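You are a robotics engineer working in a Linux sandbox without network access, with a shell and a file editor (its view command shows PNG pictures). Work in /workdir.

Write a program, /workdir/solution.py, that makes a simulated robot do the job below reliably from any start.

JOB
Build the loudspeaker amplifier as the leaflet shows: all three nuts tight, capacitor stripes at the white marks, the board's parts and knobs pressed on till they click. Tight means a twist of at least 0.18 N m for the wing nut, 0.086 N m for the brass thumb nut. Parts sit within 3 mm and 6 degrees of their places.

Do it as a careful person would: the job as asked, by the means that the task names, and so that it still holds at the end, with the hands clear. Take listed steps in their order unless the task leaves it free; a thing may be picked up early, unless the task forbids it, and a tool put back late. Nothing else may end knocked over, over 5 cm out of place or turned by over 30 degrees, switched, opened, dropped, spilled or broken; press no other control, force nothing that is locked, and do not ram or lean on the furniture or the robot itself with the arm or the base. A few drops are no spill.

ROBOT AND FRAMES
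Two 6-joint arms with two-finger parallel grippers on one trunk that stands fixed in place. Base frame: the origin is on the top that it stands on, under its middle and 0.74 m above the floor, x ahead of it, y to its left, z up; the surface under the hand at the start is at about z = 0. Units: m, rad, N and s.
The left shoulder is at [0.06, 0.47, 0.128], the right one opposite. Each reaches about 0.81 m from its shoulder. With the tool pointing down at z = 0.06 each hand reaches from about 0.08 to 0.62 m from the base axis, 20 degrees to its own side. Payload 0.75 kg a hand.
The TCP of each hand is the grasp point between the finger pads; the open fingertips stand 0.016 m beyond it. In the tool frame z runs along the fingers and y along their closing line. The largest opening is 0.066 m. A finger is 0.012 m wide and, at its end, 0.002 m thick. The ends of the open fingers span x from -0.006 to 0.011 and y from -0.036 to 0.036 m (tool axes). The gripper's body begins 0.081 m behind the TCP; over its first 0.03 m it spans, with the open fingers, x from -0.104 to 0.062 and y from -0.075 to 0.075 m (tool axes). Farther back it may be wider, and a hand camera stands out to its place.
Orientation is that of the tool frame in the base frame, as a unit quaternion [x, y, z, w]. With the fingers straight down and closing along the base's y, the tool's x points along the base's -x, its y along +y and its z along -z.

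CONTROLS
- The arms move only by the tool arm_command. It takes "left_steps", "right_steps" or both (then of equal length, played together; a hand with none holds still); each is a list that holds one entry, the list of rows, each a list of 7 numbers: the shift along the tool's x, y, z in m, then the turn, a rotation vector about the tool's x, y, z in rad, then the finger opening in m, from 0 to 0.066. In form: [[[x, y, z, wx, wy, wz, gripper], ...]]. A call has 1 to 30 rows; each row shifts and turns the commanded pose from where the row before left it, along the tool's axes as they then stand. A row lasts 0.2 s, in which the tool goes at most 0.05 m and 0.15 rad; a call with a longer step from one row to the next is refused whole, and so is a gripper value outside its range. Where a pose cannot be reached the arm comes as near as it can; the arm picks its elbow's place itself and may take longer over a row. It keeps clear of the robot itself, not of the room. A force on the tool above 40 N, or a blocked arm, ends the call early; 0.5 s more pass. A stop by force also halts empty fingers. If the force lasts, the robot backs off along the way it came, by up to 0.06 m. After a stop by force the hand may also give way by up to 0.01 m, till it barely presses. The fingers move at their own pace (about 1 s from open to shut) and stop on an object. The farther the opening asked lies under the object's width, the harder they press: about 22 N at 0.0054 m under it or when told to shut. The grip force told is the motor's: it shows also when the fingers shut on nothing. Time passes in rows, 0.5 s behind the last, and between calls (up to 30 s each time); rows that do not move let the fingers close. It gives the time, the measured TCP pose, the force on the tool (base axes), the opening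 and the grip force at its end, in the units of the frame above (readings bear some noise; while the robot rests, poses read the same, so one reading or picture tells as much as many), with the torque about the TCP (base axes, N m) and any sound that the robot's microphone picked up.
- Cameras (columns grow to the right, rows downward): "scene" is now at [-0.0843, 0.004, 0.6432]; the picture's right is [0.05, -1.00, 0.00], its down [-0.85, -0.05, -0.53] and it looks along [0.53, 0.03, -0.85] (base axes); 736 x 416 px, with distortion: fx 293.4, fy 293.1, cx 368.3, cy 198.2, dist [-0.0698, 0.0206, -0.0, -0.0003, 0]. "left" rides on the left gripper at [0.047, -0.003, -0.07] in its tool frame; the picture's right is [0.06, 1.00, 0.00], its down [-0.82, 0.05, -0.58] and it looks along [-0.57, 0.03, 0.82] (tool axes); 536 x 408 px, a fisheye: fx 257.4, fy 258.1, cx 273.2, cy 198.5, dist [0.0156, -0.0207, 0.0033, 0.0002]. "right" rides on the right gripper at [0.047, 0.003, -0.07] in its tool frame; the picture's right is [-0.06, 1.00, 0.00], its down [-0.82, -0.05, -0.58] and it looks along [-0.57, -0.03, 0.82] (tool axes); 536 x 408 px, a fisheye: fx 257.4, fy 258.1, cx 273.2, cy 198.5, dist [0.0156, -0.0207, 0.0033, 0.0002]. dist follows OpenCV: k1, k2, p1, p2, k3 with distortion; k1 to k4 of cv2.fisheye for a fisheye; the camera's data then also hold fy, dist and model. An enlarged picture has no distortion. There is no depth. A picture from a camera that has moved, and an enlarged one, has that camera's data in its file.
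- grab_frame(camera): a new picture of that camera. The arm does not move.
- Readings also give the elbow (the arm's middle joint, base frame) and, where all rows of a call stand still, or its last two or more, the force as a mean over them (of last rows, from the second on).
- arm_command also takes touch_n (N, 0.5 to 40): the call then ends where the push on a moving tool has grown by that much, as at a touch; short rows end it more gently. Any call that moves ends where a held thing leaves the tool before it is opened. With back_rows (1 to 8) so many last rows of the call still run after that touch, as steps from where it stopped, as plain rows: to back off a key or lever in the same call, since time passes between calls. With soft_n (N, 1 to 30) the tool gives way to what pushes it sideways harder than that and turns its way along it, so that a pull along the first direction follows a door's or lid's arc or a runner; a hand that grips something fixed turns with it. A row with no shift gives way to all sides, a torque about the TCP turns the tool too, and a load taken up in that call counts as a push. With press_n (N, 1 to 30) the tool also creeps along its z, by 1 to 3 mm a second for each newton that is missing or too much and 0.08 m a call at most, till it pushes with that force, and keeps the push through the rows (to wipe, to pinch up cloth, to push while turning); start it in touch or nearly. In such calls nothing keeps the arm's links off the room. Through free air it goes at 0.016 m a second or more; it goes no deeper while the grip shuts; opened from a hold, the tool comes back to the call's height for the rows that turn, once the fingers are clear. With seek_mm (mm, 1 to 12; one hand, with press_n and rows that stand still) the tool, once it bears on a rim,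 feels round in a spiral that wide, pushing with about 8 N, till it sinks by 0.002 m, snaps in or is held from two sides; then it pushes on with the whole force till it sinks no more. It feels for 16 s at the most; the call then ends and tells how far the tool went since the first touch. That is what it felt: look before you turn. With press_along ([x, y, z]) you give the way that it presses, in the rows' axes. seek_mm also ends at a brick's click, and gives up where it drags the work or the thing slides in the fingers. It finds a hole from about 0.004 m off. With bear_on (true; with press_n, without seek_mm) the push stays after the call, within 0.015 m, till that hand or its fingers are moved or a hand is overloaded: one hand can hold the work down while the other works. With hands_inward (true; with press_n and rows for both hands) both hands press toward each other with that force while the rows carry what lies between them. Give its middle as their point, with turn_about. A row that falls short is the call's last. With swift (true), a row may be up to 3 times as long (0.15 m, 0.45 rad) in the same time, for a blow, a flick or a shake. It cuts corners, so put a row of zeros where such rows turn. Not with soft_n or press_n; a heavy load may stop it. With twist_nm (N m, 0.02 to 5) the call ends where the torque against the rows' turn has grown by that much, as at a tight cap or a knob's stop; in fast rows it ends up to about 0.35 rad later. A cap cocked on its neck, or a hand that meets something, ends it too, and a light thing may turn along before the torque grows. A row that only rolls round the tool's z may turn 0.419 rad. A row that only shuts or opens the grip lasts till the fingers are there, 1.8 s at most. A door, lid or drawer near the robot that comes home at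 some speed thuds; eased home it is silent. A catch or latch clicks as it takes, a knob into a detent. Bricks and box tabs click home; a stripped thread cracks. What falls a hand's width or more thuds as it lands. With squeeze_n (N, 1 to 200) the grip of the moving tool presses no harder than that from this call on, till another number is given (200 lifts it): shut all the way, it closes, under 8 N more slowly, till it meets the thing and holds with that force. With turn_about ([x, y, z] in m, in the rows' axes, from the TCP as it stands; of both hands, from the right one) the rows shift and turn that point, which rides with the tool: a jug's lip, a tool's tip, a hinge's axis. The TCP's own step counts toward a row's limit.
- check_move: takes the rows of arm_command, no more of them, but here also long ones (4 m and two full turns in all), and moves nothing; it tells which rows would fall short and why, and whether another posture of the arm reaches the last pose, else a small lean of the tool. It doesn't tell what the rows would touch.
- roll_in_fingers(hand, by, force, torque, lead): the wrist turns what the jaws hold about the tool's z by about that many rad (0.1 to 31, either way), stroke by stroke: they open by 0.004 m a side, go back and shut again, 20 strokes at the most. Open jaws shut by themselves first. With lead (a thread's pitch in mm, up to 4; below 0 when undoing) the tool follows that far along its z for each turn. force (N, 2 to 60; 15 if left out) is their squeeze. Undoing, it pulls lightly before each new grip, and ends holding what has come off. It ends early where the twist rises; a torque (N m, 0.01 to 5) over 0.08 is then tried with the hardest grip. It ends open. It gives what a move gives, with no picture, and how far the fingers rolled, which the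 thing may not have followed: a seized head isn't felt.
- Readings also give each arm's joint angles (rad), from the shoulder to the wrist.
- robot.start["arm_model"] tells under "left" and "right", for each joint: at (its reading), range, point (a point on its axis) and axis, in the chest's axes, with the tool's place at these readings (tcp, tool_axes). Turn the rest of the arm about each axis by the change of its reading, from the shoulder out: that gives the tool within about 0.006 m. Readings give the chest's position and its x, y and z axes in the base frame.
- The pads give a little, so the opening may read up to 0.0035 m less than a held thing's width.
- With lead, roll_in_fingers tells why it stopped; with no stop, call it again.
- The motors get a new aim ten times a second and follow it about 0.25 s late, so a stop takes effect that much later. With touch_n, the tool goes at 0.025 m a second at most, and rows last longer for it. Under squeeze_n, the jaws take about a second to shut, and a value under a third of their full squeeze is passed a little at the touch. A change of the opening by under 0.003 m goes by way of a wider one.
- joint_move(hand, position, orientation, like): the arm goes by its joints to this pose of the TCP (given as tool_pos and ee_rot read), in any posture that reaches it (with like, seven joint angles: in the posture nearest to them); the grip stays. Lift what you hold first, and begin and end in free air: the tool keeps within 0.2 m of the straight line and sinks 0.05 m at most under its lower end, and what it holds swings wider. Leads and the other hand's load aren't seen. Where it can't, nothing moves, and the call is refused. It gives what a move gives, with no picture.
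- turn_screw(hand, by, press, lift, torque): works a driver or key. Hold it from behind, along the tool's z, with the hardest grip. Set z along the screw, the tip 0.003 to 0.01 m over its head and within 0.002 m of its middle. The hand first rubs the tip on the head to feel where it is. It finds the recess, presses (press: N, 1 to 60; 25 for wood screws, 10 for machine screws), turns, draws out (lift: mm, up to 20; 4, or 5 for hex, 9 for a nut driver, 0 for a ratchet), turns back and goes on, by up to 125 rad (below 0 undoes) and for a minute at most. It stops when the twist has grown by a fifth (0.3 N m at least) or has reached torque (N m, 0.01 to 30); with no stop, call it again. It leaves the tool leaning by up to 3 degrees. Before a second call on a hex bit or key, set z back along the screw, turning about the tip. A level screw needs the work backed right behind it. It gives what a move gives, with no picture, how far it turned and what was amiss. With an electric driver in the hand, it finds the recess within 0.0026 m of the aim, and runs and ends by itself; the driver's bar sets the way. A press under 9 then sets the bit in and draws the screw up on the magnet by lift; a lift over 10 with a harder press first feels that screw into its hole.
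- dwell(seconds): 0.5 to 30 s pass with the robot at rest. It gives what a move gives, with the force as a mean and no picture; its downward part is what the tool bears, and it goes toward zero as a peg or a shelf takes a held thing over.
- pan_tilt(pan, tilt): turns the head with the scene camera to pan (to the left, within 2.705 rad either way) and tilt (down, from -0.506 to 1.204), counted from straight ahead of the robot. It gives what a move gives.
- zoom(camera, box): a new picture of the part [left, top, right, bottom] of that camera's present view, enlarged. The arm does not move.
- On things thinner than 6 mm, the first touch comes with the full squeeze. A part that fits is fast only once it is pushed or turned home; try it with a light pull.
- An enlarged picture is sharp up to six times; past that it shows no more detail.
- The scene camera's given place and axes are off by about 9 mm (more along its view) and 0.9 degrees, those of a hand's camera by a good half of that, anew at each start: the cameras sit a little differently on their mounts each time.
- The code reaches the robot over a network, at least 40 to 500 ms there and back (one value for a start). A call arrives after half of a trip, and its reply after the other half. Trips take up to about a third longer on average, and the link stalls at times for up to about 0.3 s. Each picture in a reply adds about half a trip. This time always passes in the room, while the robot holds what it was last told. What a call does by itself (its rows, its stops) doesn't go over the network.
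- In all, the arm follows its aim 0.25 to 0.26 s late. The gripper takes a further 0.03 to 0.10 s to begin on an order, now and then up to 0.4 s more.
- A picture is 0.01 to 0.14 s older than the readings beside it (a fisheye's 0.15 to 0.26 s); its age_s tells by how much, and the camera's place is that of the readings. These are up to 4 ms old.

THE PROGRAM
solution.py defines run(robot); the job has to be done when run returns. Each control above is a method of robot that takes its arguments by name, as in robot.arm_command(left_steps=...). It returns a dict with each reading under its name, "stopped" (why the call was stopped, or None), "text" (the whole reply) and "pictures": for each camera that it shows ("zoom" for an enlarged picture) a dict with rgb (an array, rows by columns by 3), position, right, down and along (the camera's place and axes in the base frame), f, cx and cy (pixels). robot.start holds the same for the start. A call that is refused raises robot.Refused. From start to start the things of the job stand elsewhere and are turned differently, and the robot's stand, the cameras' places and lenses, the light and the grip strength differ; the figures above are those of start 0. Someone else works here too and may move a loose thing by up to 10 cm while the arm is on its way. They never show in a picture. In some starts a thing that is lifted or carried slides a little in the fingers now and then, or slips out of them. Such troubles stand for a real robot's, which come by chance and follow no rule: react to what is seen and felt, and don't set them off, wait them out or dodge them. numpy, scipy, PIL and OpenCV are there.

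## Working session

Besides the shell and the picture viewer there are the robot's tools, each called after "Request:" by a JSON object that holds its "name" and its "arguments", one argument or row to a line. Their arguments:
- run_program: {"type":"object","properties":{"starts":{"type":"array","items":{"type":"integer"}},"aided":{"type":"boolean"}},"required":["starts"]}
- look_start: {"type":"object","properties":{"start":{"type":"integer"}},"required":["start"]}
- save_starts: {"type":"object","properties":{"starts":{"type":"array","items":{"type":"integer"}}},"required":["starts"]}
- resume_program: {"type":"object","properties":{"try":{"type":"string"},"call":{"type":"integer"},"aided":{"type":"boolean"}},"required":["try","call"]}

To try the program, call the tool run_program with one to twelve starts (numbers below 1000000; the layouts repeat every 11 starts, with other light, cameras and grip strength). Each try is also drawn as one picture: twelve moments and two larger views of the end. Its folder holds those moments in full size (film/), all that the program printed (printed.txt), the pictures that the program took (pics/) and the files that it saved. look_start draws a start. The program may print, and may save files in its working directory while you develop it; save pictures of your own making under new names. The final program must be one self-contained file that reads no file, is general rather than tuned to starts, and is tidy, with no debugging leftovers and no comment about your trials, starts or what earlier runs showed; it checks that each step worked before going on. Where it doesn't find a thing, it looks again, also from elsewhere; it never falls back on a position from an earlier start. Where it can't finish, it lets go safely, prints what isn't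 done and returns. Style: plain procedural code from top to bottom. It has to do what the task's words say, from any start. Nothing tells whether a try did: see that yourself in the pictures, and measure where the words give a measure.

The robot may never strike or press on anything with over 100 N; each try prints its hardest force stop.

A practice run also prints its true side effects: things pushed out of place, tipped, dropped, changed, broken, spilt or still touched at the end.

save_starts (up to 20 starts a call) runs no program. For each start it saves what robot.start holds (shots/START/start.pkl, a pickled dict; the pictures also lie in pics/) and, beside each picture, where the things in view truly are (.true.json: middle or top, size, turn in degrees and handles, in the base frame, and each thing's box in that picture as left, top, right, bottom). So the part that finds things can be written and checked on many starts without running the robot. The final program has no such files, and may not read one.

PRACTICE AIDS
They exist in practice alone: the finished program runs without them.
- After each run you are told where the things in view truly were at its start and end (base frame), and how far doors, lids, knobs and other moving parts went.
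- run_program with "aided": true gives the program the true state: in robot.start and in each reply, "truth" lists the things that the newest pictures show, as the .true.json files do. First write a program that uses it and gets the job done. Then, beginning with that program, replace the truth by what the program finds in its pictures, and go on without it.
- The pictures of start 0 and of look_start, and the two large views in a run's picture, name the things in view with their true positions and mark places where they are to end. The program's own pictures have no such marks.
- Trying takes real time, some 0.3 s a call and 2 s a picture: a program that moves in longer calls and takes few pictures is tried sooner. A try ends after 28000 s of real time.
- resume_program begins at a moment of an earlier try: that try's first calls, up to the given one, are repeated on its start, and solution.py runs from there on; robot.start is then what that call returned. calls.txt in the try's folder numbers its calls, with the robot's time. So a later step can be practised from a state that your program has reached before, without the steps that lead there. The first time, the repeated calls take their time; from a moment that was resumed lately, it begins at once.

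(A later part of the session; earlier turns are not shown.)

```bash
cd /workdir; cat src/g_clearance.py src/h_sight.py
```

```text
# ---------------------------------------------------------------- keeping clear

def body_balls():
    """Balls (x, y, z, radius in the tool frame) round the gripper's body, with a margin."""
    balls = [(x, y, -93, 20) for x in (-17, 17) for y in np.linspace(-63, 63, 7)]
    balls += [(x, y, z, 19) for x, z in ((-103, -115), (-85, -122), (-68, -132), (-45, -125)) for y in (-12, 12)]
    return np.array(balls + [(51, 0, -89, 17), (-12, 0, -125, 36), (0, 0, -165, 34), (0, 0, -200, 36)]) * MM


def finger_balls():
    """Balls that fill one finger, with y counted from its tip's inner face."""
    balls = []
    for z in (15.3, 12.5, 9, 4.5, -1.5, -9, -18, -30):
        inner, outer = 0.1 * (16 - z), 1.4 + 0.45 * (16 - z)
        low, high, radius = -1.9 - 0.365 * (16 - z), 8.05 + 0.195 * (16 - z), (outer - inner) / 2
        count = int((high - low - 2 * radius) / (radius + 2)) + 2
        balls += [(x, inner + radius, z, radius) for x in np.linspace(low + radius, high - radius, count)]
    return np.array(balls + [(x, 20, z, 14) for x in (-16, 0, 16) for z in (-50, -68)]) * MM


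BODY_BALLS, FINGER_BALLS = body_balls(), finger_balls()
FAR = 0.033


def hand_balls(opening, held=None):
    fingers = FINGER_BALLS + [0, opening / 2, 0, 0]
    balls = [BODY_BALLS, fingers, fingers * [1, -1, 1, 1]]
    if held:
        shape = SHAPES[held['kind']]
        points = moved(held['grip'], shape['point'][::len(shape['point']) // 50])
        balls.append(np.c_[points, np.zeros(len(points))])
    return np.vstack(balls)


def bulk(thing):
    """Solids, in the base frame, that enclose a loose thing."""
    kind, pose = thing['kind'], thing['pose']
    solids = [solid for solid in SOLIDS[kind] if solid[1][:, 2].max() > 0.005 or solid[1][:, 2].min() < 0]
    if kind != 'board':
        low, high = SHAPES[kind]['low'] / MM, SHAPES[kind]['high'] / MM
        upright_round = (PARTS[kind][2] == 0 or kind == 'capacitor') and abs(pose[2, 2]) > 0.99
        solids = [box('side', 0, 0, *(high - low)[:2], low[2], high[2], high[1] * upright_round)]
    return [(paint, moved(pose, corners), radius) for paint, corners, radius in solids]


def room(but=None, margin=2.5 * MM):
    """All that a hand could hit, grown by a margin; fingertips may graze the surfaces that things rest on."""
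    solids = [box('side', 300, 0, 2000, 2000, -100, 0)] + WORLD['obstacles']
    solids += [(paint, moved(WORLD[kind], corners), radius) for kind in FIXTURES[1:] for paint, corners, radius in SOLIDS[kind]]
    solids += [solid for thing in WORLD['things'] if thing is not but and thing['pose'] is not None for solid in bulk(thing)]
    shape = shape_of(solids, None)
    offset = shape['offset'] + margin
    offset[:, 1] -= margin + 1.3 * MM
    return dict(shape, offset=offset, radius=np.where(shape['radius'] > 0, shape['radius'] + margin, 10.0))


def gaps(hand, joints, balls, space):
    """For each posture and each ball of the hand and the arm: its centre and its distance from the nearest solid, up to FAR."""
    arm = ARMS[hand]
    pose, corner, elbow, wrist = links(hand, joints + arm['offsets'])
    pose = arm['base'] @ pose @ arm['tool']
    limbs = [SHOULDERS[hand] + (corner - SHOULDERS[hand]) * share for share in (0.6, 0.8, 1)]
    limbs += [elbow + (wrist - elbow) * share for share in np.linspace(0, 0.85, 6)]
    centres = np.concatenate([balls[:, :3] @ np.swapaxes(pose[:, :3, :3], 1, 2) + pose[:, None, :3, 3],
                              moved(arm['base'], np.stack(limbs, 1))], 1).astype(np.float32)
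    radii = np.r_[balls[:, 3], np.full(len(limbs), 0.042)]
    reach = np.tile(radii.astype(np.float32), len(joints)) + FAR
    order = np.argsort(centres[..., 2].ravel() - reach)
    (x, y, z), reach = centres.reshape(-1, 3)[order].T.copy(), reach[order]
    bottom, distance = z - reach, reach.copy()
    for normal, offset, middle, radius, corners in zip(*(space[key] for key in ('normal', 'offset', 'middle', 'radius', 'corners'))):
        low, high = corners.min(0), corners.max(0)
        end = np.searchsorted(bottom, np.float32(high[2]))
        use = np.nonzero((abs(x[:end] - np.float32(low[0] + high[0]) / 2) < reach[:end] + np.float32(high[0] - low[0]) / 2)
                         & (abs(y[:end] - np.float32(low[1] + high[1]) / 2) < reach[:end] + np.float32(high[1] - low[1]) / 2))[0]
        away = (normal @ [x[use], y[use], z[use]] - offset[:, None]).max(0)
        distance[use] = np.minimum(distance[use], np.maximum(away, np.hypot(x[use] - middle[0], y[use] - middle[1]) - radius))
    distance[order] = distance.copy()
    return centres, distance.reshape(len(joints), -1) - radii


def sweep(hand, corners, pace=0.033):
    """Joint readings along straight lines between postures, so close that the tool moves at most pace at a time."""
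    path = []
    for start, end in zip(corners, corners[1:]):
        poses = links(hand, np.linspace(start, end, 9))[0]
        travel = norm(np.diff(poses[:, :3, 3], axis=0), axis=1).max()
        turn = norm(np.diff(poses[:, :3, :3], axis=0), axis=(1, 2)).max() / np.sqrt(2)
        path += list(np.linspace(start, end, int(8 * max(travel, turn * 0.27) / pace) + 2)[1:])


def route(hand, goal):
    """Postures by way of which the arm gets to the goal with room to spare, or None."""
    arm = ARMS[hand]
    start, space = arm['joints'], room(arm['held'], 0.0)
    balls = hand_balls(max(arm['opening'], arm['width']), arm['held'])
    lifts = [np.array([0, shoulder, elbow, 0, 0, 0]) for shoulder, elbow in
             ((0, 0), (-0.05, 0), (0, -0.15), (-0.12, 0), (0.1, -0.4), (-0.22, 0), (0.25, -0.7), (-0.35, 0), (-0.4, 0.3))]
    ways = [[start, goal]] + [[start, start + lifts[a], goal + lifts[b], goal]
                              for a, b in sorted(np.ndindex(len(lifts), len(lifts)), key=sum)[1:]]
    rest = joints_for(hand, rest_pose(hand))
    ways += [[start, start + lifts[a], rest, goal + lifts[b], goal] for a in (3, 4) for b in (3, 4)]
    best, best_slack = None, -0.012
    for way in ways:
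        if any(arm['offsets'][2] + corner[2] < 0.3 for corner in way[1:-1]) or arm['offsets'][2] + goal[2] < 0.21:
            continue
        centres, gap = gaps(hand, np.vstack([start, sweep(hand, way, 0.016)]), balls, space)
        needed = np.minimum(*(gap[end] - 0.002 + 0.3 * norm(centres - centres[end], axis=2) for end in (0, -1)))
        slack = (gap - np.minimum(needed, 0.02)).min()
        if slack > best_slack:
            best, best_slack = way, slack
        if slack >= 0:
            break
    note('route', hand, best and len(best), round(best_slack * 1000, 1))  # DBG
    return best


def rest_pose(hand):
    side = np.sign(SHOULDERS[hand][1])
    return shift(0.28, 0.43 * side, 0.31) @ about_y(np.pi)


def travel(hand, pose, rest=1):
    """Takes the tool through free air to a pose; the other arm makes way first."""
    for other in ARMS:
        if other != hand:
            park(other)
    drive(hand, pose, rest)


def park(hand):
    if norm(tool_pose(hand)[:3, 3] - rest_pose(hand)[:3, 3]) > 0.03:
        drive(hand, rest_pose(hand), 0)


def drive(hand, pose, rest):
    way = route(hand, joints_for(hand, pose))
    if way is None:
        raise RuntimeError('there is no clear way for the arm')
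    follow(hand, sweep(hand, way), rest)


# ---------------------------------------------------------------- taking pictures

def camera_pose(data):
    left, _, right = np.linalg.svd(np.array([data['right'], data['down'], data['along']]).T)
    return frame(left @ right, data['position'])


def enlarged(camera, left, top, width, height):
    data = call('zoom', camera=camera, box=[float(value) for value in (left, top, left + width, top + height)])['pictures']['zoom']
    return dict(rgb=data['rgb'], f=data['f'], centre=np.array([data['cx'], data['cy']]), pose=camera_pose(data))


def scene_picture(points):
    """A sharp picture from the head of the part of the bench that holds these points, pieced from enlargements."""
    lens = WORLD['scene lens']
    seen = moved(inv(camera_pose(lens)), points)
    matrix = np.array([[lens['f'], 0, lens['cx']], [0, lens['fy'], lens['cy']], [0, 0, 1]])
    spots = cv2.projectPoints(seen, np.zeros(3), np.zeros(3), matrix, np.array(lens['dist'], float))[0][:, 0]
    whole = np.array(lens['rgb'].shape[1::-1])
    size = whole * max(1 / 6, lens['f'] / 1750)
    low, high = np.clip(spots.min(0), 0, whole - size), np.clip(spots.max(0) - size, 0, whole - size)
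    starts = [np.linspace(a, max(a, b), int(np.ceil(max(b - a, 0) / (0.96 * side))) + 1) for a, b, side in zip(low, high, size)]
    tiles = [enlarged('scene', left, top, *size) for top in starts[1] for left in starts[0]]
    f = min(tile['f'] for tile in tiles)
    centre = f * np.max([tile['centre'] / tile['f'] for tile in tiles], 0)
    width, height = (centre + f * np.max([(whole - tile['centre']) / tile['f'] for tile in tiles], 0)).astype(int)
    rgb = np.full((height, width, 3), (150, 120, 90), np.uint8)
    for tile in tiles:
        scale = f / tile['f']
        cv2.warpAffine(tile['rgb'], np.c_[scale * np.eye(2), centre - scale * tile['centre']], (int(width), int(height)),
                       rgb, cv2.INTER_LINEAR, cv2.BORDER_TRANSPARENT)
    return dict(rgb=rgb, f=f, centre=centre, pose=WORLD['scene fix'] @ tiles[0]['pose'], gain=WORLD['scene gain'])


def hand_picture(hand, points=None, margin=12):
    """A picture from a hand's camera, enlarged to these points (or a wide one)."""
    arm = ARMS[hand]
    lens = arm['lens']
    low, high = lens['cx'] - np.array([170, 170 + lens['cx'] - lens['cy']]), np.array([lens['cx'] + 170, lens['cy'] + 150])
    if points is not None:
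        seen = moved(inv(tool_pose(hand) @ arm['mount']), points)
        spots = [lens['cx'], lens['cy']] + unit(seen[:, :2]) * lens['f'] * np.arctan2(norm(seen[:, :2], axis=1), seen[:, 2])[:, None]
        low, high = np.clip(spots.min(0) - margin, [60, 0], [400, 300]), np.clip(spots.max(0) + margin, [130, 70], [476, 380])
    side = np.clip((high - low).max(), 90, 360)
    picture = enlarged(hand, *np.clip((low + high - side) / 2, [40, 0], [496 - side, 408 - side]), side, side)
    arm['joints'] = ideal_joints(hand, picture['pose'] @ inv(arm['told mount']))
    picture.update(pose=tool_pose(hand) @ arm['mount'], gain=arm['gain'])
    note_picture(hand, picture)  # DBG
    return picture


def corners_of(shape, pose, margin=0.0):
    return moved(pose, np.where(np.indices((2, 2, 2)).reshape(3, -1).T, shape['low'] - margin, shape['high'] + margin))


def fingers_of(hand):
    return shape_of(finger_solids(max(ARMS[hand]['width'], 0.0)), 0.5, -20), tool_pose(hand)


def held_by(hand):
    held = ARMS[hand]['held']
    return [(SHAPES[held['kind']], tool_pose(hand) @ held['grip'])] if held else []


def spread_about(point, pose, shifts, turns, axes=np.eye(3)):
    """A belief about a pose whose spreads hold at a point away from its origin."""
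    lever = np.eye(6)
    lever[:3, 3:] = np.cross(np.eye(3), point - pose[:3, 3]).T
    return lever.T @ spread(shifts, turns, axes) @ lever


# ---------------------------------------------------------------- getting to know the arms

def wake(robot):
    WORLD.update(robot=robot, things=[], obstacles=[], misses=[], clicked=False, dice=np.random.default_rng(0))
    for hand in SHOULDERS:
        lens = robot.start['pictures'][hand]
        mount = inv(read_pose(robot.start, hand)) @ camera_pose(lens)
        ARMS[hand] = {'lens': lens, 'told mount': mount, 'mount': mount, 'gain': np.full(3, 1 / 255, np.float32),
                      'base': np.eye(4), 'offsets': np.zeros(6), 'tool': np.eye(4), 'way': np.zeros(6),
                      'aim': np.eye(4), 'loaded': False, 'opening': WIDEST, 'held': None, 'views': []}
    take_readings(robot.start)


def find_mount(hand):
    """Finds how the hand's camera sits, from the fingers that it sees."""
    arm = ARMS[hand]
    belief, worst = spread(4, 0.35), 1.0
    for opening, spans in ((WIDEST, (40, 30, 20, 10, 5, 3, 2)), (0.03, (8, 5, 3, 2))):
        set_grip(hand, opening)
        shape, pose = fingers_of(hand)
        picture = hand_picture(hand, moved(pose, [(0, y, z) for y in (-0.04, 0.04) for z in (0.016, -0.015)]))
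        picture['pose'] = arm['mount']
        found = fit(picture, shape, np.eye(4), belief, spans=spans)
        arm['mount'] = inv(found['pose']) @ arm['mount']
        belief, worst = belief + found['weight'] / 4, min(worst, found['score'])
    note('mount', hand, round(worst, 2), (twist_between(arm['told mount'], arm['mount']) * 1000).round(1))  # DBG
    set_grip(hand, WIDEST)
    return worst > 0.45


def view_poses(hand, area, reach, count):
    """Varied poses, well clear of everything, from which the hand's camera sees the ground within reach (x, y) of a frame."""
    poses, dice = [], WORLD['dice']
    for _ in range(600):
        target = moved(area, [*dice.uniform(-1, 1, 2) * reach, 0])
        outward = np.arctan2(*(target - SHOULDERS[hand])[1::-1])
        pose = (about_z(outward) @ frame(rotation([dice.uniform(-0.6, 0.6), dice.uniform(-0.75, 0.25), 0]))
                @ about_z(dice.uniform(-2.7, 2.7)) @ about_y(np.pi))
        camera = pose @ ARMS[hand]['mount']
        poses.append(shift(*target - camera[:3, 3] - camera[:3, 2] * dice.uniform(0.16, 0.27)) @ pose)
    poses = np.array(poses)
    joints = joints_for(hand, poses)
    sight = (poses @ ARMS[hand]['mount'])[:, 2, 2]
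    good = within_limits(hand, joints) & (abs(joints[:, 3]) < 1.2) & (joints[:, 2] > 0.7) & (sight < -0.55)
    if not good.any():
        return []
    good[good] = gaps(hand, joints[good], hand_balls(WIDEST), room())[1].min(1) > 0.03
    chosen = list(np.nonzero(good)[0][:1])
    while len(chosen) < min(count, good.sum()):
        apart = norm((joints[:, None] - joints[chosen]) * [2, 2, 1.5, 1.2, 1.2, 0.4], axis=2).min(1)
        chosen.append(np.argmax(apart * good))
    return poses[sorted(chosen, key=lambda index: joints[index, 5])]


def bench_view(hand, unsure):
    """Finds the tool's true pose from the chassis, the trays and the mat in a wide picture, and keeps it."""
    arm, chassis = ARMS[hand], WORLD['chassis']
    picture, loose = hand_picture(hand), things_in_place()
    shape, _ = fingers_of(hand)
    spot, paint, _ = faces(picture, SHAPES['chassis'], chassis, [fingers_of(hand)])
    columns, rows = spot[paint == PAINT['grey']].astype(int).T
    if len(rows) < 15:
        return
    picture['gain'] = white_balance(picture['rgb'][rows, columns])
    starts = [picture['pose']]
    if unsure:
        poses = search(picture, SHAPES['chassis'], [chassis @ about_z(a) for a in np.linspace(-0.09, 0.09, 7)], 0.04,
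                       [fingers_of(hand)] + loose, 50)
        starts += [chassis @ inv(pose) @ picture['pose'] for pose in poses[:2]]
    best = dict(score=0.5)
    for camera in starts:
        for spans in ((16, 12, 9, 7, 5), (4, 3, 2)):
            found = fit(dict(picture, pose=camera), WORLD['bench'], np.eye(4), spread_about(chassis[:3, 3], np.eye(4), 15, 3),
                        loose + [(shape, camera @ inv(arm['mount']))], spans)
            camera = inv(found['pose']) @ camera
        if found['score'] > best['score'] and found['count'] > 60:
            best = dict(found, pose=camera @ inv(arm['mount']), joints=arm['joints'], gain=picture['gain'])
    if 'joints' in best:
        floor = inv(spread_about(best['pose'][:3, 3], np.eye(4), 0.5, 0.08))
        arm['views'].append(dict(best, root=np.linalg.cholesky(inv(4 * inv(best['weight'] + np.eye(6)) + floor)).T))
        arm['gain'] = np.median([view['gain'] for view in arm['views']], 0)
    note('view', hand, round(best['score'], 2), 'joints' in best and (twist_between(tool_pose(hand), best['pose']) * 1000).round(1))  # DBG


def fit_arm(hand):
    """Sets the arm's errors (its joints' offsets, how it stands, how its fingers sit) to agree with the views."""
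    arm = ARMS[hand]
    spreads = np.array([15, 10, 15, 30, 22, 40, 12, 12, 2, 3, 3, 0.1, 0.8, 0.6, 1.5, 3, 3, 2]) / 1000
    stand_point = shift(*SHOULDERS[hand])

    def misses(errors):
        scaled = errors * spreads
        arm.update(offsets=scaled[:6], base=nudged(stand_point, scaled[6:12]) @ inv(stand_point), tool=nudged(np.eye(4), scaled[12:]))
        each = [view['root'] @ twist_between(np.eye(4), view['pose'] @ inv(tool_pose(hand, view['joints']))) for view in arm['views']]
        return np.concatenate([miss / (1 + (miss @ miss) / 30) ** 0.35 for miss in each] + [errors])

    arm['errors'] = least_squares(misses, arm.get('errors', np.zeros(18)), diff_step=None, max_nfev=15).x
    misses(arm['errors'])


def calibrate(hand):
    """Learns where the hand truly is for its readings, from views of the bench."""
    arm = ARMS[hand]
    for count in (9, 5, 5):
        for pose in view_poses(hand, WORLD['chassis'], (0.11, 0.05), count):
            if within_limits(hand, joints_for(hand, pose)) and route(hand, joints_for(hand, pose)):
                travel(hand, pose, rest=2)
                bench_view(hand, len(arm['views']) < 4)
            if arm['views']:
                fit_arm(hand)
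        if len(arm['views']) >= 7:
            note('arm', hand, (arm['offsets'] * 1000).round(), arm['gain'] * 255)  # DBG
            return
    raise RuntimeError(f'the {hand} hand\'s camera does not find the chassis')


# ---------------------------------------------------------------- looking over the bench

def bench_picture():
    return scene_picture([(x, y, 0) for x in (-0.05, 0.3, 0.66) for y in (-0.42, 0.58)])


def survey():
    """Takes the arms out of the way and finds the fixtures and the parts from the head."""
    for hand, arm in ARMS.items():
        follow(hand, sweep(hand, [arm['joints'], joints_for(hand, rest_pose(hand))]), 2)
    for pan, tilt in ((0.0, 1.0), (0.15, 0.9), (-0.1, 1.1)):
        call('pan_tilt', pan=pan, tilt=tilt)
        WORLD.update({'scene lens': call('grab_frame', camera='scene')['pictures']['scene'],
                      'scene fix': np.eye(4), 'scene gain': np.full(3, 1 / 255, np.float32)})
        picture = bench_picture()
        told = picture['pose']
        if find_fixtures(picture):
            WORLD.update({'scene fix': picture['pose'] @ inv(told), 'scene gain': picture['gain']})
            WORLD['things'] = [dict(kind=kind, pose=None, last=WORLD['mat'], seat=None, done=False, fumbles=0, tries=0)
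                               for kind in PARTS for _ in range(PARTS[kind][0])]
            find_things(picture)
            return
    raise RuntimeError('the chassis and the trays are not to be seen')


def loose_things(kind):
    held = [arm['held'] for arm in ARMS.values()]
    return [thing for thing in WORLD['things']
            if thing['kind'] == kind and thing['seat'] is None and not any(thing is one for one in held)]


def is_there(picture, thing):
    shape, pose = SHAPES[thing['kind']], thing['pose']
    others = near(things_in_place(thing) + fixtures()[1:], pose[:3, 3], 0.06)
    return fit(picture, shape, pose, spread((2, 2, 0.7), (2, 2, 5)), others, (7, 5, 3, 2))['score'] > GOOD_SCORE


def find_things(picture):
    """Looks in a scene picture for each loose thing that is missing or isn't where it was."""
    hands = [(shape_of([box('side', -25, 0, 180, 150, -260, -70), box('side', 0, 0, 60, 130, -70, 16)], None), tool_pose(hand))
             for hand in ARMS]
    doubted = [thing for kind in PARTS for thing in loose_things(kind) if thing['pose'] is None or not is_there(picture, thing)]
    former = [(thing['kind'], thing['pose']) for thing in doubted if thing['pose'] is not None]
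    for thing in doubted:
        thing['pose'] = None
    for kind in PARTS:
        wanted = [thing for thing in doubted if thing['kind'] == kind]
        poses = [found['pose'] for found in find_kind(picture, kind, hands)] if wanted else []
        poses += [pose for one, pose in former if one == kind and all(norm((pose - new)[:3, 3]) > 0.015 for new in poses)]
        for thing, pose in zip(wanted, poses):
            thing['pose'] = pose
        if wanted: note('found', kind, len(wanted), [pose[:3, 3].round(3) for pose in poses[:len(wanted)]])  # DBG


def look_over():
    """Takes the arms out of the way, and finds anew from the head what has moved."""
    for hand in ARMS:
        park(hand)
    picture = bench_picture()
    note_scene(picture)  # DBG
    for kind in FIXTURES[1:]:
        pose, others = WORLD[kind], things_in_place() + fixtures()[:1]
        found = fit(picture, SHAPES[kind], pose, spread((5, 5, 0.3), (0.1, 0.1, 2)), others, (16, 12, 8, 5, 3, 2))
        if found['edges'] < 0.3:
            wider = best_fit(picture, kind, [pose @ about_z(angle) for angle in np.radians(np.arange(-36, 37, 3))], 0.11,
                             spread((15, 15, 0.3), (0.1, 0.1, 3)), fixtures()[:1])
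            wider = fit(picture, SHAPES[kind], wider['pose'], spread((5, 5, 0.3), (0.1, 0.1, 2)), others, (5, 3, 2))
            found = wider if wider['edges'] > found['edges'] + 0.1 else found
        note('fixture', kind, found['edges'], twist_between(pose, found['pose']) * 1000)  # DBG
        follow_fixture(kind, pose, found['pose'])
    find_things(picture)


def hunt(thing):
    """Looks for a missing thing with the hands' cameras: from all sides where it was last, then over the whole bench."""
    last = thing['last'][:3, 3] * [1, 1, 0]
    spots = [np.array([x, y, 0]) for x in (0.08, 0.23, 0.38, 0.52) for y in np.arange(-0.32, 0.5, 0.16)]
    for spot, count in [(last, 4)] + [(spot, 1) for spot in sorted(spots, key=lambda spot: norm(spot - last))]:
        hand = min(ARMS, key=lambda hand: abs(norm(spot - SHOULDERS[hand]) - 0.4))
        ARMS[hand]['opening'] = WIDEST
        for pose in view_poses(hand, shift(*spot), (0.02, 0.02), count):
            if route(hand, joints_for(hand, pose)):
                travel(hand, pose, rest=2)
                picture = hand_picture(hand)
                note_fit('hunt', picture, [])  # DBG
                for found in find_kind(picture, thing['kind'], [fingers_of(hand)]):
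                    thing['pose'] = found['pose']
                    return
    raise RuntimeError(f'the {thing["kind"]} is not to be found')
```

```bash
cd /workdir; cat src/i_plan.py; cat dev/dbg.py dev/xp.py dev/n.sh dev/seq.sh dev/fv.py
```

```text
# ---------------------------------------------------------------- choosing a hand, a grip and a place

# In the leaflet's order: what carries the part, its seats there, and how far above a seat it meets its guide (mm).
STEPS = {
    'pad': ('chassis', [(*BOLT, PLATE)], 47),
    'transformer': ('chassis', [(*BOLT, 11)], 44),
    'disc': ('chassis', [(*BOLT, 41)], 14),
    'wing nut': ('chassis', [(*BOLT, 44)], 11),
    'spacer': ('chassis', [(BOARD_MIDDLE + x, y, PLATE) for x, y in STUDS], 23),
    'board': ('chassis', [(BOARD_MIDDLE, 0, 22)], 11),
    'thumb nut': ('board', [(x, y, 0) for x, y in STUDS[:2]], 9),
    'capacitor': ('board', CAPACITOR_SEATS, 6),
    'sink': ('board', [SINK_SEAT], 6),
    'card': ('board', [CARD_SEAT], 6),
    'fuse': ('board', [FUSE_SEAT], 6),
    'red knob': ('board', KNOB_SEATS[:1], 10),
    'black knob': ('board', KNOB_SEATS[1:], 10),
}

# Where the pads hold a part, its widths for closing lines spaced evenly round it, and how low the fingertips may reach (mm).
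GRIPS = {
    'pad': ((0, 0, 0), [56], -0.8),
    'transformer': ((0, 0, 14), [58.5], 2),
    'disc': ((0, 0, 0), [44], -0.8),
    'wing nut': ((0, 0, 6.7), [13, 32] * 2, 1.2),
    'spacer': ((0, 0, 6.5), [12], 1.2),
    'board': ((-2, 2, 9), [21.7, 15.5] * 2, 4),
    'thumb nut': ((0, 0, 7.5), [16], 2),
    'capacitor': ((0, 0, 17), [22] * 12, 2),
    'fuse': ((0, 0, 7), [4.7, 18.8] * 2, 1.2),
    'card': ((0, 0, 16), [5.6, 38] * 2, 2),
    'sink': ((0, 0, 17), [14, 36] * 2, 2),
    'red knob': ((0, 0, 8.5), [17.7], 2),
    'black knob': ((0, 0, 8.5), [17.7], 2),
}
# For each nut: its thread's pitch (mm), the turn of a stroke (rad), and two readings of the twist (N m, with the wrist's
# friction): the one to stop at, and the least that shows it tight when the fingers slip on it before that.
NUTS = {'wing nut': (1.0, np.pi, 0.34, 0.28), 'thumb nut': (0.7, 4.2, 0.24, 0.125)}
PAD_POINT = np.array([3, 0, 12]) * MM
HOVER = 0.03
PLAY = 0.009
MOVE_COST = 1.5


def free_seats(kind):
    """The seats for this kind that are still empty, in the frame of what carries them."""
    taken = [thing['seat'] for thing in WORLD['things'] if thing['kind'] == kind and thing['done']]
    return [shift(*np.array(place) * MM) for place in STEPS[kind][1]
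            if all(norm(seat[:2, 3] - np.array(place[:2]) * MM) > MM for seat in taken)]


def grasps(kind):
    """The ways to hold a part: the tool's poses in the part's frame, and the widths between the fingers."""
    point, widths, floor = GRIPS[kind]
    poses, spans = [], []
    for index, pitch in ((index, pitch) for index in range(len(widths)) for pitch in np.radians(np.arange(-180, 180, 5))):
        pose = about_y(np.pi + pitch) @ shift(*-PAD_POINT)
        tips = moved(pose, [(-1.9 * MM, 0, 0.016), (8.05 * MM, 0, 0.016)]) / MM + [0, 0, point[2]]
        depth = max(widths[(index + len(widths) // 4) % len(widths)] / 2 - 0.8, 0)
        back = -np.sign(np.sin(pitch)) * min(0, depth - (-np.sign(np.sin(pitch)) * tips[:, 0]).max())
        up = max(0, floor - tips[:, 2].min()) - max(0, tips[:, 2].max() + 1 - SHAPES[kind]['high'][2] / MM) * (abs(pitch) > 1.6)
        poses.append(shift(*np.array(point) * MM) @ about_z(2 * np.pi * index / len(widths)) @ shift(back * MM, 0, up * MM) @ pose)
        spans.append(widths[index] * MM)
    return np.array(poses), np.array(spans)


def reach_costs(hand, poses, holds, rise=HOVER, wrist=0.0):
    """How awkward each grasp of a part in each pose is for an arm, the room left aside; infinite where it can't be done."""
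    upright = np.einsum('pk,gkc->pgc', poses[:, 2, :3], holds[:, :3, :3])
    where = np.nonzero((abs(upright[..., 1]) < 0.3) & (upright[..., 2] < 0) & (upright[..., 0] > -0.86) & (upright[..., 0] < 0.72))
    tools = poses[where[0]] @ holds[where[1]]
    cost = 0.4 * upright[where][:, 0] ** 2 + 10 * upright[where][:, 1] ** 2
    for height in (0, rise):
        joints = joints_for(hand, raised(tools, height)) + ARMS[hand]['offsets']
        spare = np.minimum(joints - JOINTS_LOW, JOINTS_HIGH - joints)
        cost += np.where(spare.min(1) > 0, 3 * (np.maximum(0.25 - spare, 0) ** 2).sum(1), np.inf)
    costs = np.full(upright.shape[:2], np.inf, np.float32)
    costs[where] = cost + 0.03 * joints[:, 3] ** 2 + 0.005 * (joints[:, 5] - wrist) ** 2
    return costs


def mind_room(hand, costs, poses, holds, openings, space):
    """Adds to the costs of grasps for lack of room."""
    for opening in set(openings):
        where = np.nonzero(np.isfinite(costs) & (openings == opening))
        if len(where[0]):
            balls = hand_balls(min(opening, WIDEST))
            gap = gaps(hand, joints_for(hand, poses[where[0]] @ holds[where[1]]), balls, space)[1]
            body = np.minimum(gap[:, :len(BODY_BALLS)].min(1), gap[:, len(balls):].min(1))
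            beside = gap[:, :len(balls)][:, balls[:, 2] < 0.005].min(1)
            lack = np.maximum(1 - body / 0.012, 0) + 0.4 * np.maximum(1 - beside / 0.005, 0) + np.maximum(-gap.min(1) / (0.7 * MM), 0)
            costs[where] += np.where(gap.min(1) > -3 * MM, lack, np.inf)


def free_spots(size, space):
    """Level spots with room for a part of this size: some that both arms get near, and some that are wide open."""
    spots = np.mgrid[0.06:0.52:0.015, -0.34:0.44:0.015, 0:1].reshape(3, -1).T
    spots = spots[in_work_area(spots)]
    spots[:, 2] = [level_at(spot) for spot in spots]
    clear = np.maximum((np.einsum('spc,nc->nsp', space['normal'][:, 2:], spots) - space['offset'][:, 2:]).max(2),
                       norm(spots[:, None, :2] - space['middle'][:, :2], axis=2) - space['radius'])
    clear = np.where(space['offset'][:, 1] > spots[:, 2:] + MM, clear, 1.0).min(1) - size
    strain = np.array([norm((spots - shoulder)[:, :2], axis=1) for shoulder in SHOULDERS.values()])
    merit = np.minimum(clear, 0.03) + 0.1 * np.minimum(norm(spots[:, :2], axis=1), 0.22)
    chosen = []
    for count, excess in ((10, strain.max(0) - 0.54), (13, abs(strain[0] - 0.4) - 0.05), (16, abs(strain[1] - 0.4) - 0.05)):
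        for index in np.argsort(0.3 * np.maximum(excess, 0) - merit):
            if len(chosen) < count and clear[index] > 0.006 and all(norm(spots[index] - spot) > 0.045 for spot in chosen):
                if all(abs(level_at(spots[index] + polar(size + 0.004, way, 0)) - spots[index, 2]) < MM for way in range(0, 360, 45)):
                    chosen.append(spots[index])
    return chosen


def resting_ways(kind):
    """The ways in which a part can be set down for a new grip; a round one lies with its y level."""
    ways = []
    for way in rest_poses(kind, 0.0):
        if way[2, 2] > 0.5:
            ways += [way @ spin for spin in spins(kind)]
        elif way[2, 2] > -0.5 and kind != 'wing nut':
            ways += [way @ about_z(roll) for roll in ((np.pi / 2, -np.pi / 2) if is_round(kind) else (0,))]
    return np.array(ways)


def is_round(kind):
    return len(set(GRIPS[kind][1])) == 1


def spins(kind):
    """The turns about its axis that leave a part looking the same."""
    count = PARTS[kind][2] or 24
    return [about_z(2 * np.pi * index / count) for index in range(count)]


def seat_costs(hand, kind, goals, holds, openings, space):
    """How awkward each grasp is for putting the part on each seat."""
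    lean = np.arccos(np.clip(-holds[:, 2, 2], -1, 1))
    entry = STEPS[kind][2] * MM
    goals = raised(goals, entry / 2 if kind in NUTS else 0.002 if kind in ('pad', 'disc') else 0.0)
    costs = reach_costs(hand, goals, holds, entry + 0.02, -2.0 * (kind in NUTS))
    costs += 25 * lean if kind in NUTS else 9 * lean ** 2 + 0.5 * (openings > 0.02) if kind == 'fuse' else 1.5 * lean ** 2
    mind_room(hand, costs, goals, holds, openings, space)
    return costs


def plan(thing, holder=None):
    """The next move for a part: straight to a seat, or to a resting place from which it gets there in the fewest moves.

    For a part that a hand holds already, the move starts from that grip; after two fumbles, it has to be set down first.
    After many tries, chance has a say in the grasp.
    """
    kind, space = thing['kind'], room(thing)
    pose = tool_pose(holder) @ thing['grip'] if holder else thing['pose']
    holds, widths = grasps(kind)
    lying = is_round(kind) and abs(pose[2, 2]) < 0.7
    rolled = about_z(np.arctan2(-thing['grip'][1, 0], thing['grip'][1, 1]) if holder and is_round(kind) else
                     np.arctan2(pose[2, 1], pose[2, 0]) if lying else 0.0)
    ends = [np.eye(4)] + [shift(z=0.012) @ about_y(np.pi)] * int(kind == 'spacer' and lying)
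    starts, ways = np.array([pose @ rolled @ end @ spin for end in ends for spin in spins(kind)]), resting_ways(kind)
    if kind == 'capacitor' or holder:
        holds, starts, ways = rolled @ holds, starts @ inv(rolled), ways @ inv(rolled)
    if holder:
        holds, widths = np.vstack([holds, inv(thing['grip'])[None]]), np.r_[widths, thing['width']]
        taking = np.full((len(ARMS), 1, len(holds)), np.inf)
        taking[list(ARMS).index(holder), 0, -1] = 0
    else:
        taking = np.array([reach_costs(hand, starts, holds) for hand in ARMS])
        for hand, costs in zip(ARMS, taking):
            mind_room(hand, costs, starts, holds, widths + PLAY, space)
        taking += WORLD['dice'].uniform(0, 0.3 * np.clip(thing['tries'] - 3, 0, 5), taking.shape)
    seats = [seat @ spin for seat in free_seats(kind) for spin in spins('thumb nut' if kind in NUTS else kind)]
    goals = pose_of(STEPS[kind][0]) @ np.array(seats)
    seating = np.array([seat_costs(hand, kind, goals, holds, widths + 0.7 * PLAY, space) for hand in ARMS])
    if holder and thing['fumbles'] > 1:
        seating[..., -1] = np.inf
    spots = free_spots(SHAPES[kind]['size'], space) if (taking + seating.min(1)[:, None]).min() > MOVE_COST else []
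    slots = [slot @ spin for slot in tray_seats(kind) for spin in spins(kind)
             if spots and kind == 'fuse' and thing['fumbles'] < 3 and not near(things_in_place(thing), slot[:3, 3], 0.008)]
    rests = np.array([shift(*spot) @ way for spot in spots for way in ways] + slots).reshape(-1, 4, 4)
    resting = np.array([reach_costs(hand, rests, holds) for hand in ARMS])
    checked = np.zeros(len(rests), bool)
    while True:
        onward, ahead = seating.min(1), np.full(len(rests), np.inf, np.float32)
        for _ in range(3 if spots else 0):
            ahead = np.minimum(ahead, MOVE_COST + (resting + onward[:, None]).min((0, 2)))
            onward = np.minimum(onward, (resting + ahead[:, None]).min(1))
        total = taking + onward[:, None]
        if np.isinf(total.min()):
            note('no plan', kind, pose[:3, 3].round(3), np.isfinite(taking).sum((1, 2)), np.isfinite(seating).sum((1, 2)), len(spots))  # DBG
            return dict(cost=np.inf)
        arm, start, hold = np.unravel_index(total.argmin(), total.shape)
        move = dict(thing=thing, hand=list(ARMS)[arm], cost=float(total.min()), width=widths[hold], start=starts[start], hold=holds[hold])
        if seating[arm, :, hold].min() <= onward[arm, hold]:
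            return dict(move, seat=seats[seating[arm, :, hold].argmin()], goal=goals[seating[arm, :, hold].argmin()])
        rest = (resting[arm, :, hold] + ahead).argmin()
        if checked[rest]:
            return dict(move, seat=None, goal=rests[rest], slot=rest >= len(rests) - len(slots))
        there = slice(rest - rest % len(ways), rest - rest % len(ways) + len(ways))
        for hand, costs in zip(ARMS, resting):
            mind_room(hand, costs[there], rests[there], holds, widths + PLAY, space)
        checked[there] = True

# ---- development helpers (never part of the final file)
import pickle, time, os, copy
np.set_printoptions(precision=2, suppress=True, linewidth=200)
DBG = dict(calls=0, pics=0, time=0.0, t0=time.time(), truth=None)
def _txt(a):
    if isinstance(a, (float, np.floating)): return '%.3g' % a
    return str(a)
def note(*a):
    with open('notes.txt', 'a') as f: f.write('[%d p%d %.0fs %.0fm] ' % (DBG['calls'], DBG['pics'], DBG['time'], (time.time() - DBG['t0']) / 60) + ' '.join(_txt(x) for x in a) + '\n')
def _dump(x):
    with open('log.pkl', 'ab') as f: pickle.dump(x, f)
def note_call(control, arguments, reply):
    DBG['calls'] += 1; DBG['time'] = reply.get('time', DBG['time']); DBG['pics'] += len(reply.get('pictures') or {})
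    if 'sound' in reply['text'].lower() or 'click' in reply['text'] or 'heard' in reply['text']: note('SOUND', [l for l in reply['text'].split('\n') if not l.startswith(('left', 'right', 'chest', 'head', 'time'))])
    if reply.get('truth') is not None: DBG['truth'] = reply['truth']
    _dump(dict(what='call', n=DBG['calls'], pic=DBG['pics'], control=control, arguments=arguments,
               reply={k: v for k, v in reply.items() if k != 'pictures' and (k != 'truth' or reply.get('pictures'))},
               tools={h: tool_pose(h) for h in ARMS}))
def _state(full=False):
    arms = {h: {k: v for k, v in a.items() if full or k not in ('lens', 'views')} for h, a in ARMS.items()}
    world = {k: v for k, v in WORLD.items() if k != 'robot' and (full or k not in ('scene lens', 'bench', 'obstacles'))}
    if full:
        for d, k in [(a, 'lens') for a in arms.values()] + [(world, 'scene lens')]:
            if k in d: d[k] = dict(d[k], rgb=np.zeros(d[k]['rgb'].shape[:2] + (0,), 'u1'))
    return world, arms
def note_picture(tag, picture):
    _dump(dict(what='picture', tag=tag, n=DBG['calls'], pic=DBG['pics'], picture={k: v for k, v in picture.items() if k != 'rgb'}, state=_state()))
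def checkpoint(tag='', *extra):
    with open('state_%04d.pkl' % DBG['calls'], 'wb') as f: pickle.dump((_state(True), DBG['calls'], extra), f)
    note('CHECKPOINT', tag)
def restore(robot, path):
    (world, arms), DBG['calls'], *extra = pickle.load(open(path, 'rb'))
    WORLD.update(world, robot=robot); ARMS.update(arms); take_readings(robot.start)
    for a in ARMS.values(): a.setdefault('aim', np.eye(4)); a.setdefault('loaded', False)
    WORLD.setdefault('misses', []); WORLD.setdefault('clicked', False); WORLD.setdefault('dice', np.random.default_rng(0))
    for t in WORLD['things']: t.setdefault('seat', None); t.setdefault('fumbles', 0); t.setdefault('last', WORLD['mat'])
    return extra[0] if extra else None
def note_fit(tag, picture, things, others=()):
    im = np.ascontiguousarray(picture['rgb'][:, :, ::-1])
    for i, (s, T) in enumerate(things):
        e = outline(picture, s, T, [t for j, t in enumerate(things) if j != i] + list(others), 6)
        if len(e['spot']) == 0: continue
        off, m = match_edges(picture, e, 2)
        for p, a, b in zip(e['spot'], off, m):
            cv2.circle(im, tuple(int(v) for v in p * 8), 7, (0, 255, 0) if abs(a) < 1 and b > 0.3 else (255, 0, 255), -1, cv2.LINE_AA, 3)
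    cv2.putText(im, '%d %s' % (DBG['calls'], tag), (4, 18), 0, 0.6, (0, 255, 255), 2)
    os.makedirs('fits', exist_ok=True)
    cv2.imwrite('fits/%04d_%s.jpg' % (DBG['calls'], tag.replace(' ', '_')), im)
def note_scene(picture):
    os.makedirs('fits', exist_ok=True)
    cv2.imwrite('fits/%04d_scene.jpg' % DBG['calls'], picture['rgb'][:, :, ::-1])
    _dump(dict(what='scene', n=DBG['calls'], picture={k: v for k, v in picture.items() if k != 'rgb'}, state=_state()))
def crashed(troubles):
    import traceback
    note('CRASH', traceback.format_exc().replace('\n', ' | ')[-900:])
    if troubles > 5: raise RuntimeError('crashes')
    return True
def overtime():
    late = time.time() - DBG['t0'] > 60 * CAP_MIN
    if late: note('OVERTIME')
    return late
def give_up(kind):
    note('GIVE UP', kind)
    for h, a in ARMS.items():
        if a['held'] and a['width'] > SHUT and a['held']['seat'] is None: lay_down(h)
    for t in WORLD['things']:
        if t['seat'] is not None and not t['done']: t['done'] = True
    if kind == 'board': raise RuntimeError('no board')
    recover()
    return True
CAP_MIN = 105

TN = ['wing']
def tru():
    return [(x['name'][:12], x['centre'], x['foot_top_z'], x['yaw'], x['tilt']) for x in DBG['truth'] or [] if any(n in x['name'] for n in TN)]
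def snap(hand, tag, points=None):
    p = hand_picture(hand, points); note_fit(tag, p, [])
    note('truth', tag, tru())
def say(r, hand, tag=''):
    t = [l for l in r['text'].split('\n') if not l.startswith(('left', 'right', 'chest', 'head', 'time'))]
    T = tool_pose(hand)
    note(' ', tag, 'xyz', T[:3, 3] * 1000, 'q6 %.3f w %.1f' % (ARMS[hand]['joints'][5], ARMS[hand]['width'] * 1000), 'F', r[hand + '_ft_force'], 'Tz %.3f' % (read_pose(r, hand)[:3, 2] @ r[hand + '_wrist_torque']), r['stopped'], t)
    return r
#!/bin/bash
# dev/n.sh RUN FROM TO [exclude]: notes of a run between two calls, without the chatter
awk -v a=${2:-0} -v b=${3:-99999} '{n=substr($1,2)+0; if (n>=a && n<=b) print}' /workdir/runs/$1*/notes.txt | grep -v -E "\] (CHECKP|at grip|lower|route|truth${4:+|$4})" | sed -E 's/^\[([0-9]+) p[0-9]+ [0-9]+s [0-9]+m\]/\1/; s/  +/ /g; s/\[ /[/g' | cut -c1-${W:-150}
#!/bin/bash
# dev/seq.sh RUN KIND STARTS... : one line per seat move of a kind
run=$1; kind=$2; shift; shift
for s in "$@"; do grep -hE "MOVE|offered|sunk|sought|SEATED|pressed|FUMBLE|TROUBLE|SOUND|\] turn " runs/${run}_start$s/notes.txt | grep -v "\] truth" | awk -v k="MOVE $kind" '/MOVE /{on=index($0,k)>0} on' | sed -E 's/^\[([0-9]+) p[0-9]+ [0-9]+s [0-9]+m\]/\1/; s/  +/ /g; s/\[ /[/g; s/ \]/]/g; s/(True|False) \[.*/\1/; s/^([0-9]+) MOVE [a-z ]+ (l|r)[a-z]+ [0-9.e-]+ (seat|rest) \[[^]]*\] lean ([0-9]+).*/@'$s':\1 \2 \3 \4/; s/^[0-9]+ offered \[([^ ]+ [^ ]+ [^ ]+).*/off \1/; s/^[0-9]+ (sunk|sought|pressed|FUMBLE|TROUBLE)/\1/; s/^[0-9]+ SEATED [a-z ]+/S /; s/^[0-9]+ SOUND.*heard: ([a-z]+).*/\1/; /SOUND/d; s/^[0-9]+ turn .*/t/; s/(\.[0-9])[0-9]([] ])/\1\2/g; s/ -?[0-9.e-]+ (True|False)$/ \1/' | tr '\n' '|' | sed -E 's/\|?@/\n/g; s/t\|(t\|)+/T\&/g; s/True/Y/g; s/False/n/g' | cut -c1-${W:-230}; done; echo
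import sys,glob,cv2,numpy as np
sys.path.insert(0,'/workdir/dev');from mont import mont
# fv.py cols width  START:a-b[:pattern] ...   (latest run of that start)
cols,width=int(sys.argv[1]),int(sys.argv[2]);ims=[]
for spec in sys.argv[3:]:
    s,rng,*pat=spec.split(':');a,b=(rng.split('-')*2)[:2]
    d=sorted(glob.glob('/workdir/runs/*_start%s'%s))[-1]
    for f in sorted(glob.glob(d+'/fits/*.jpg')):
        n=int(f.split('/')[-1][:4])
        if int(a)<=n<=int(b) and (not pat or any(p in f.split('/')[-1] for p in pat[0].split(','))):
            im=cv2.imread(f);g=min(2.2,150/max(np.percentile(im,75),1));im=np.clip(im*max(g,1),0,255).astype('u1')
            cv2.putText(im,s,(4,im.shape[0]-8),0,0.8,(0,255,255),2);ims.append(im)
print(len(ims));mont(ims,'/workdir/pics/a.png',cols,width)
```

```bash
cd /workdir; for s in 121 122 123 124 125 126 127 128 129 130 131; do echo "== $s $(tail -1 runs/022_start$s/notes.txt | cut -c1-40) moves $(grep -c MOVE runs/022_start$s/notes.txt)"; grep -E "TROUBLE|FUMBLE|CRASH|GIVE UP|NOT FAST|no plan" runs/022_start$s/notes.txt | sed -E 's/^\[([0-9]+) p[0-9]+ [0-9]+s [0-9]+m\]/\1/' | cut -c1-90 | tr '\n' '|' | cut -c1-900; echo; done
```

```text
== 121 [731 p199 1157s 50m] route left 2 2 moves 17
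406 TROUBLE spacer the spacer is not where it was|440 TROUBLE spacer the fingers do not get round the spacer|667 TROUBLE thumb nut the thumb nut has not stayed on its seat|710 TROUBLE thumb nut stopped in row 3 (left hand): the force on the tool passed its limit|715 TROUBLE thumb nut stopped in row 3 (left hand): the force on the tool passed its limit|720 TROUBLE thumb nut stopped in row 3 (left hand): the force on the tool passed its limit|725 TROUBLE thumb nut stopped in row 3 (left hand): the force on the tool passed its limit|730 TROUBLE thumb nut stopped in row 3 (left hand): the force on the tool passed its limit|730 GIVE UP thumb nut|

== 122 [942 p184 1850s 71m] route right 2 2.8 moves 23

== 123 [1125 p295 1829s 73m] route right 2 2 moves 27
83 TROUBLE pad stopped in row 7 (left hand): the held thing left the tool; the commanded p|116 TROUBLE pad the pad is not where it was|153 TROUBLE pad the pad is not where it was|189 TROUBLE pad there is no clear way for the arm|218 TROUBLE pad the pad is not where it was|218 GIVE UP pad|

== 124 [879 p175 1661s 69m] route right 2 4.1 moves 22

== 125 [1106 p265 2413s 89m] route right 2 5.2 moves 35
527 TROUBLE thumb nut the fingers slip off the thumb nut|705 TROUBLE capacitor the capacitor is not where it was|935 FUMBLE|

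== 126 [1360 p391 2352s 90m] route right 2 0.6 moves 35
160 NOT FAST disc|163 TROUBLE disc the disc is not where it was|193 TROUBLE disc the disc is not where it was|239 TROUBLE disc the disc is not where it was|339 TROUBLE disc the disc is not to be found|369 TROUBLE disc the disc is not where it was|369 GIVE UP disc|442 FUMBLE|460 TROUBLE wing nut the wing nut has not stayed on its seat|925 FUMBLE|1088 FUMBLE|1104 FUMBLE|

== 127 [949 p189 1819s 73m] route right 2 7.4 moves 24
839 FUMBLE|

== 128 [1159 p237 2428s 95m] route right 2 13 moves 33
138 TROUBLE disc stopped in row 7 (left hand): the held thing left the tool; the commanded|661 FUMBLE|675 FUMBLE|707 FUMBLE|721 FUMBLE|754 FUMBLE|964 FUMBLE|

== 129 [1078 p221 1736s 70m] route left 2 2.6 moves 28
500 TROUBLE board stopped in row 7 (left hand): the held thing left the tool; the commande|

== 130 [167 p73 334s 11m] route left 2 13 moves 4
107 TROUBLE transformer stopped in row 6 (left hand): the force on the tool passed its lim|144 TROUBLE transformer stopped in row 3 (left hand): the force on the tool passed its lim|149 TROUBLE transformer stopped in row 3 (left hand): the force on the tool passed its lim|154 TROUBLE transformer stopped in row 3 (left hand): the force on the tool passed its lim|159 TROUBLE transformer stopped in row 3 (left hand): the force on the tool passed its lim|159 GIVE UP transformer|

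== 131 [1311 p278 2219s 93m] route right 2 5.1 moves 49
503 FUMBLE|517 FUMBLE|674 FUMBLE|710 FUMBLE|745 FUMBLE|758 FUMBLE|791 FUMBLE|805 FUMBLE|841 FUMBLE|854 FUMBLE|887 FUMBLE|903 FUMBLE|939 FUMBLE|953 FUMBLE|
```

```bash
cd /workdir; W=170 dev/n.sh 022_start121 640 731 "sink\|regrip" | head -90
```

```text
642 look thumb nut 0.647 1 [-0.18 -1.18 -0.48 4.8 10.49 3.83]
648 shut 14.7 16 [0.77 0.95 -0.47 -0.62 -2.82 -2.91]
650 in hand thumb nut still 0.529 [-0.25 -0.08 -2.75] CHOSEN
650 in hand thumb nut slid 0.516 [-0.09 -0.36 -1.9 ] 
652 in hand thumb nut still 0.537 [0.01 -0.06 -1.47] CHOSEN
652 in hand thumb nut slid 0.545 [0.03 -0.14 -2.81] 
653 seat board 0.297 0.601 227 [-0.23 -0.24 0.76 -0.9 0.3 -1.27]
660 offered [-0.07 0.42 7.7 3.9 6.98 -3.64]
661 sink 5.81 3.5
661 sunk [-0.74 0.57 5.81]
666 seat board 0.263 0.55 414 [-1.24 2.21 0.59 -0. 0.79 8.79]
667 look thumb nut 0.0618 1 [-0.75 -1.06 0.38 -21.87 -19.88 -3.31]
667 SEATED thumb nut 0.0618 2.89 0.747 0.304 0 []
667 TROUBLE thumb nut the thumb nut has not stayed on its seat
691 fixture chassis 0.894 [0.73 0.06 -0.32 0.34 -0.32 2.19]
691 fixture small tray 0.928 [0.03 0.03 0.33 -0.27 0.21 -0.2 ]
691 fixture large tray 0.7 [-0. 0.1 -0.33 -1.06 0.02 -0.32]
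691 find thumb nut []
691 found thumb nut 1 []
693 find thumb nut []
695 find thumb nut []
697 find thumb nut []
699 find thumb nut [0.57]
699 MOVE thumb nut left 4.4 rest [0.18 0.09 0. ] lean 10 w 0.016 None
701 look thumb nut 0.252 1 [0.4 -1.22 0.85 -32.92 -23.29 82.93]
702 find thumb nut [0.36]
702 second look 0.513 [(0.36, array([-0., 0., -1., 16., 19., 624.]))]
707 shut 14.5 16 [0.44 -0.2 -2.14 -11.47 -1.23 -0.89]
709 in hand thumb nut still 0.163 [0.27 -0. -0.11] CHOSEN
709 in hand thumb nut slid 0.244 [0.17 -1.93 -0.56] 
710 TROUBLE thumb nut stopped in row 3 (left hand): the force on the tool passed its limit at 40 N (the readings are from after the stop); the commanded pose is now the m
715 TROUBLE thumb nut stopped in row 3 (left hand): the force on the tool passed its limit at 40 N (the readings are from after the stop); the commanded pose is now the m
720 TROUBLE thumb nut stopped in row 3 (left hand): the force on the tool passed its limit at 40 N (the readings are from after the stop); the commanded pose is now the m
725 TROUBLE thumb nut stopped in row 3 (left hand): the force on the tool passed its limit at 40 N (the readings are from after the stop); the commanded pose is now the m
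730 TROUBLE thumb nut stopped in row 3 (left hand): the force on the tool passed its limit at 40 N (the readings are from after the stop); the commanded pose is now the m
730 GIVE UP thumb nut
```

```bash
cd /workdir; W=190 dev/n.sh 022_start130 60 167 | head -80
```

```text
60 view right 0.84 [-0.7 1.9 -0.5 0.6 4.8 4.5]
62 view right 0.85 [1.1 -0.2 0.2 5.2 5.1 6.7]
64 view right 0.81 [-0.7 -0.6 -0.7 3.4 -8.9 -2.1]
66 view right 0.88 [-0.1 0.4 0.4 1.6 -3.6 -1.2]
68 view right 0.86 [0.4 -0.2 0.4 -0.4 -0. -2.7]
70 view right 0.77 [-0.4 0.2 0.1 0.2 1.1 -0.7]
72 view right 0.81 [0.9 -0.2 0.2 0.1 2.8 0.5]
74 view right 0.83 [-0.2 -0.3 -0.4 -0.3 -2.2 0.2]
74 arm right [5. 3. 9. -29. -50. 15.] [1.56 1.42 1.32]
74 MOVE pad left 0.00153 seat [0.29 0.24 0.01] lean 0 w 0.056 None
77 look pad 0.864 0.988 [0.49 0.46 0.36 -18.02 25.09 -33.69]
82 shut 54.1 56 [-0.07 0.26 -0.85 2.6 1.28 -12.47]
84 in hand pad still 0.661 [-0.12 -0.19 -9.18] CHOSEN
84 in hand pad slid 0.857 [0.13 -1.25 -1.1 ] 
86 in hand pad still 0.648 [0.03 -0.13 -5.89] CHOSEN
86 in hand pad slid 0.777 [0.19 -0.87 3.17] 
87 seat chassis 0.856 0.858 514 [0.22 -0.32 -0.51 2.94 -1.03 1.27]
92 offered [0.27 -0.22 49.36 -5.55 3.16 6.1 ]
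93 sink 41.3 41.5
93 sunk [-0.65 -0. 41.34]
94 sink 31.7 32.3
95 sink 26 26.3
96 sink 14.2 14.3
97 sink 2.06 2.34
98 sink 1.65 -2
102 seat chassis 0.811 0.845 523 [0.34 -0.26 0. 2.09 -0.33 -0.41]
103 look pad 0.836 0.916 [-0.66 0.52 0.1 -0.97 2.6 -1.09]
103 SEATED pad 0.836 -1.8 0.163 0.332 1 []
103 MOVE transformer left 0.00061 seat [0.29 0.24 0.01] lean 0 w 0.0585 None
105 look transformer 0.000886 1 [6.87 -1.78 -0.06 -3.21 1.09 0.77]
106 find transformer [0.67]
106 second look 0.00136 [(0.67, array([40., 56., 0., 13., 16., -313.]))]
106 REPLAN [47.11 53.94 0.04 14.99 18.01 -0.25]
106 MOVE transformer left 0.0746 seat [0.29 0.24 0.01] lean 10 w 0.0585 None
107 TROUBLE transformer stopped in row 6 (left hand): the force on the tool passed its limit at 40 N (the readings are from after the stop); the commanded pose is now the measured one
131 fixture chassis 0.897 [-0.51 0.65 -0.23 -1.12 -0.37 -1.23]
131 fixture small tray 0.969 [-0.22 0.07 0.45 -1.18 -0.68 -0.16]
131 fixture large tray 0.714 [0.03 0.18 -0.24 -1.49 0.56 0.6 ]
131 MOVE transformer left 0.0746 seat [0.29 0.24 0.01] lean 10 w 0.0585 None
133 look transformer 0.7 1 [0.76 0.09 0.1 3.27 -27.47 4.61]
141 shut 57.2 58.5 [1.63 -0.5 -0.59 -3.41 -14.05 -5.76]
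143 in hand transformer still 0.555 [-0.16 -0.17 1.56] CHOSEN
143 in hand transformer slid 0.611 [0.03 -0.76 5.1 ] 
144 TROUBLE transformer stopped in row 3 (left hand): the force on the tool passed its limit at 40 N (the readings are from after the stop); the commanded pose is now the measured one
149 TROUBLE transformer stopped in row 3 (left hand): the force on the tool passed its limit at 40 N (the readings are from after the stop); the commanded pose is now the measured one
154 TROUBLE transformer stopped in row 3 (left hand): the force on the tool passed its limit at 40 N (the readings are from after the stop); the commanded pose is now the measured one
159 TROUBLE transformer stopped in row 3 (left hand): the force on the tool passed its limit at 40 N (the readings are from after the stop); the commanded pose is now the measured one
159 GIVE UP transformer
162 sink 13.1 13.1
163 sink 7.68 7.09
164 sink 2.63 -2
```

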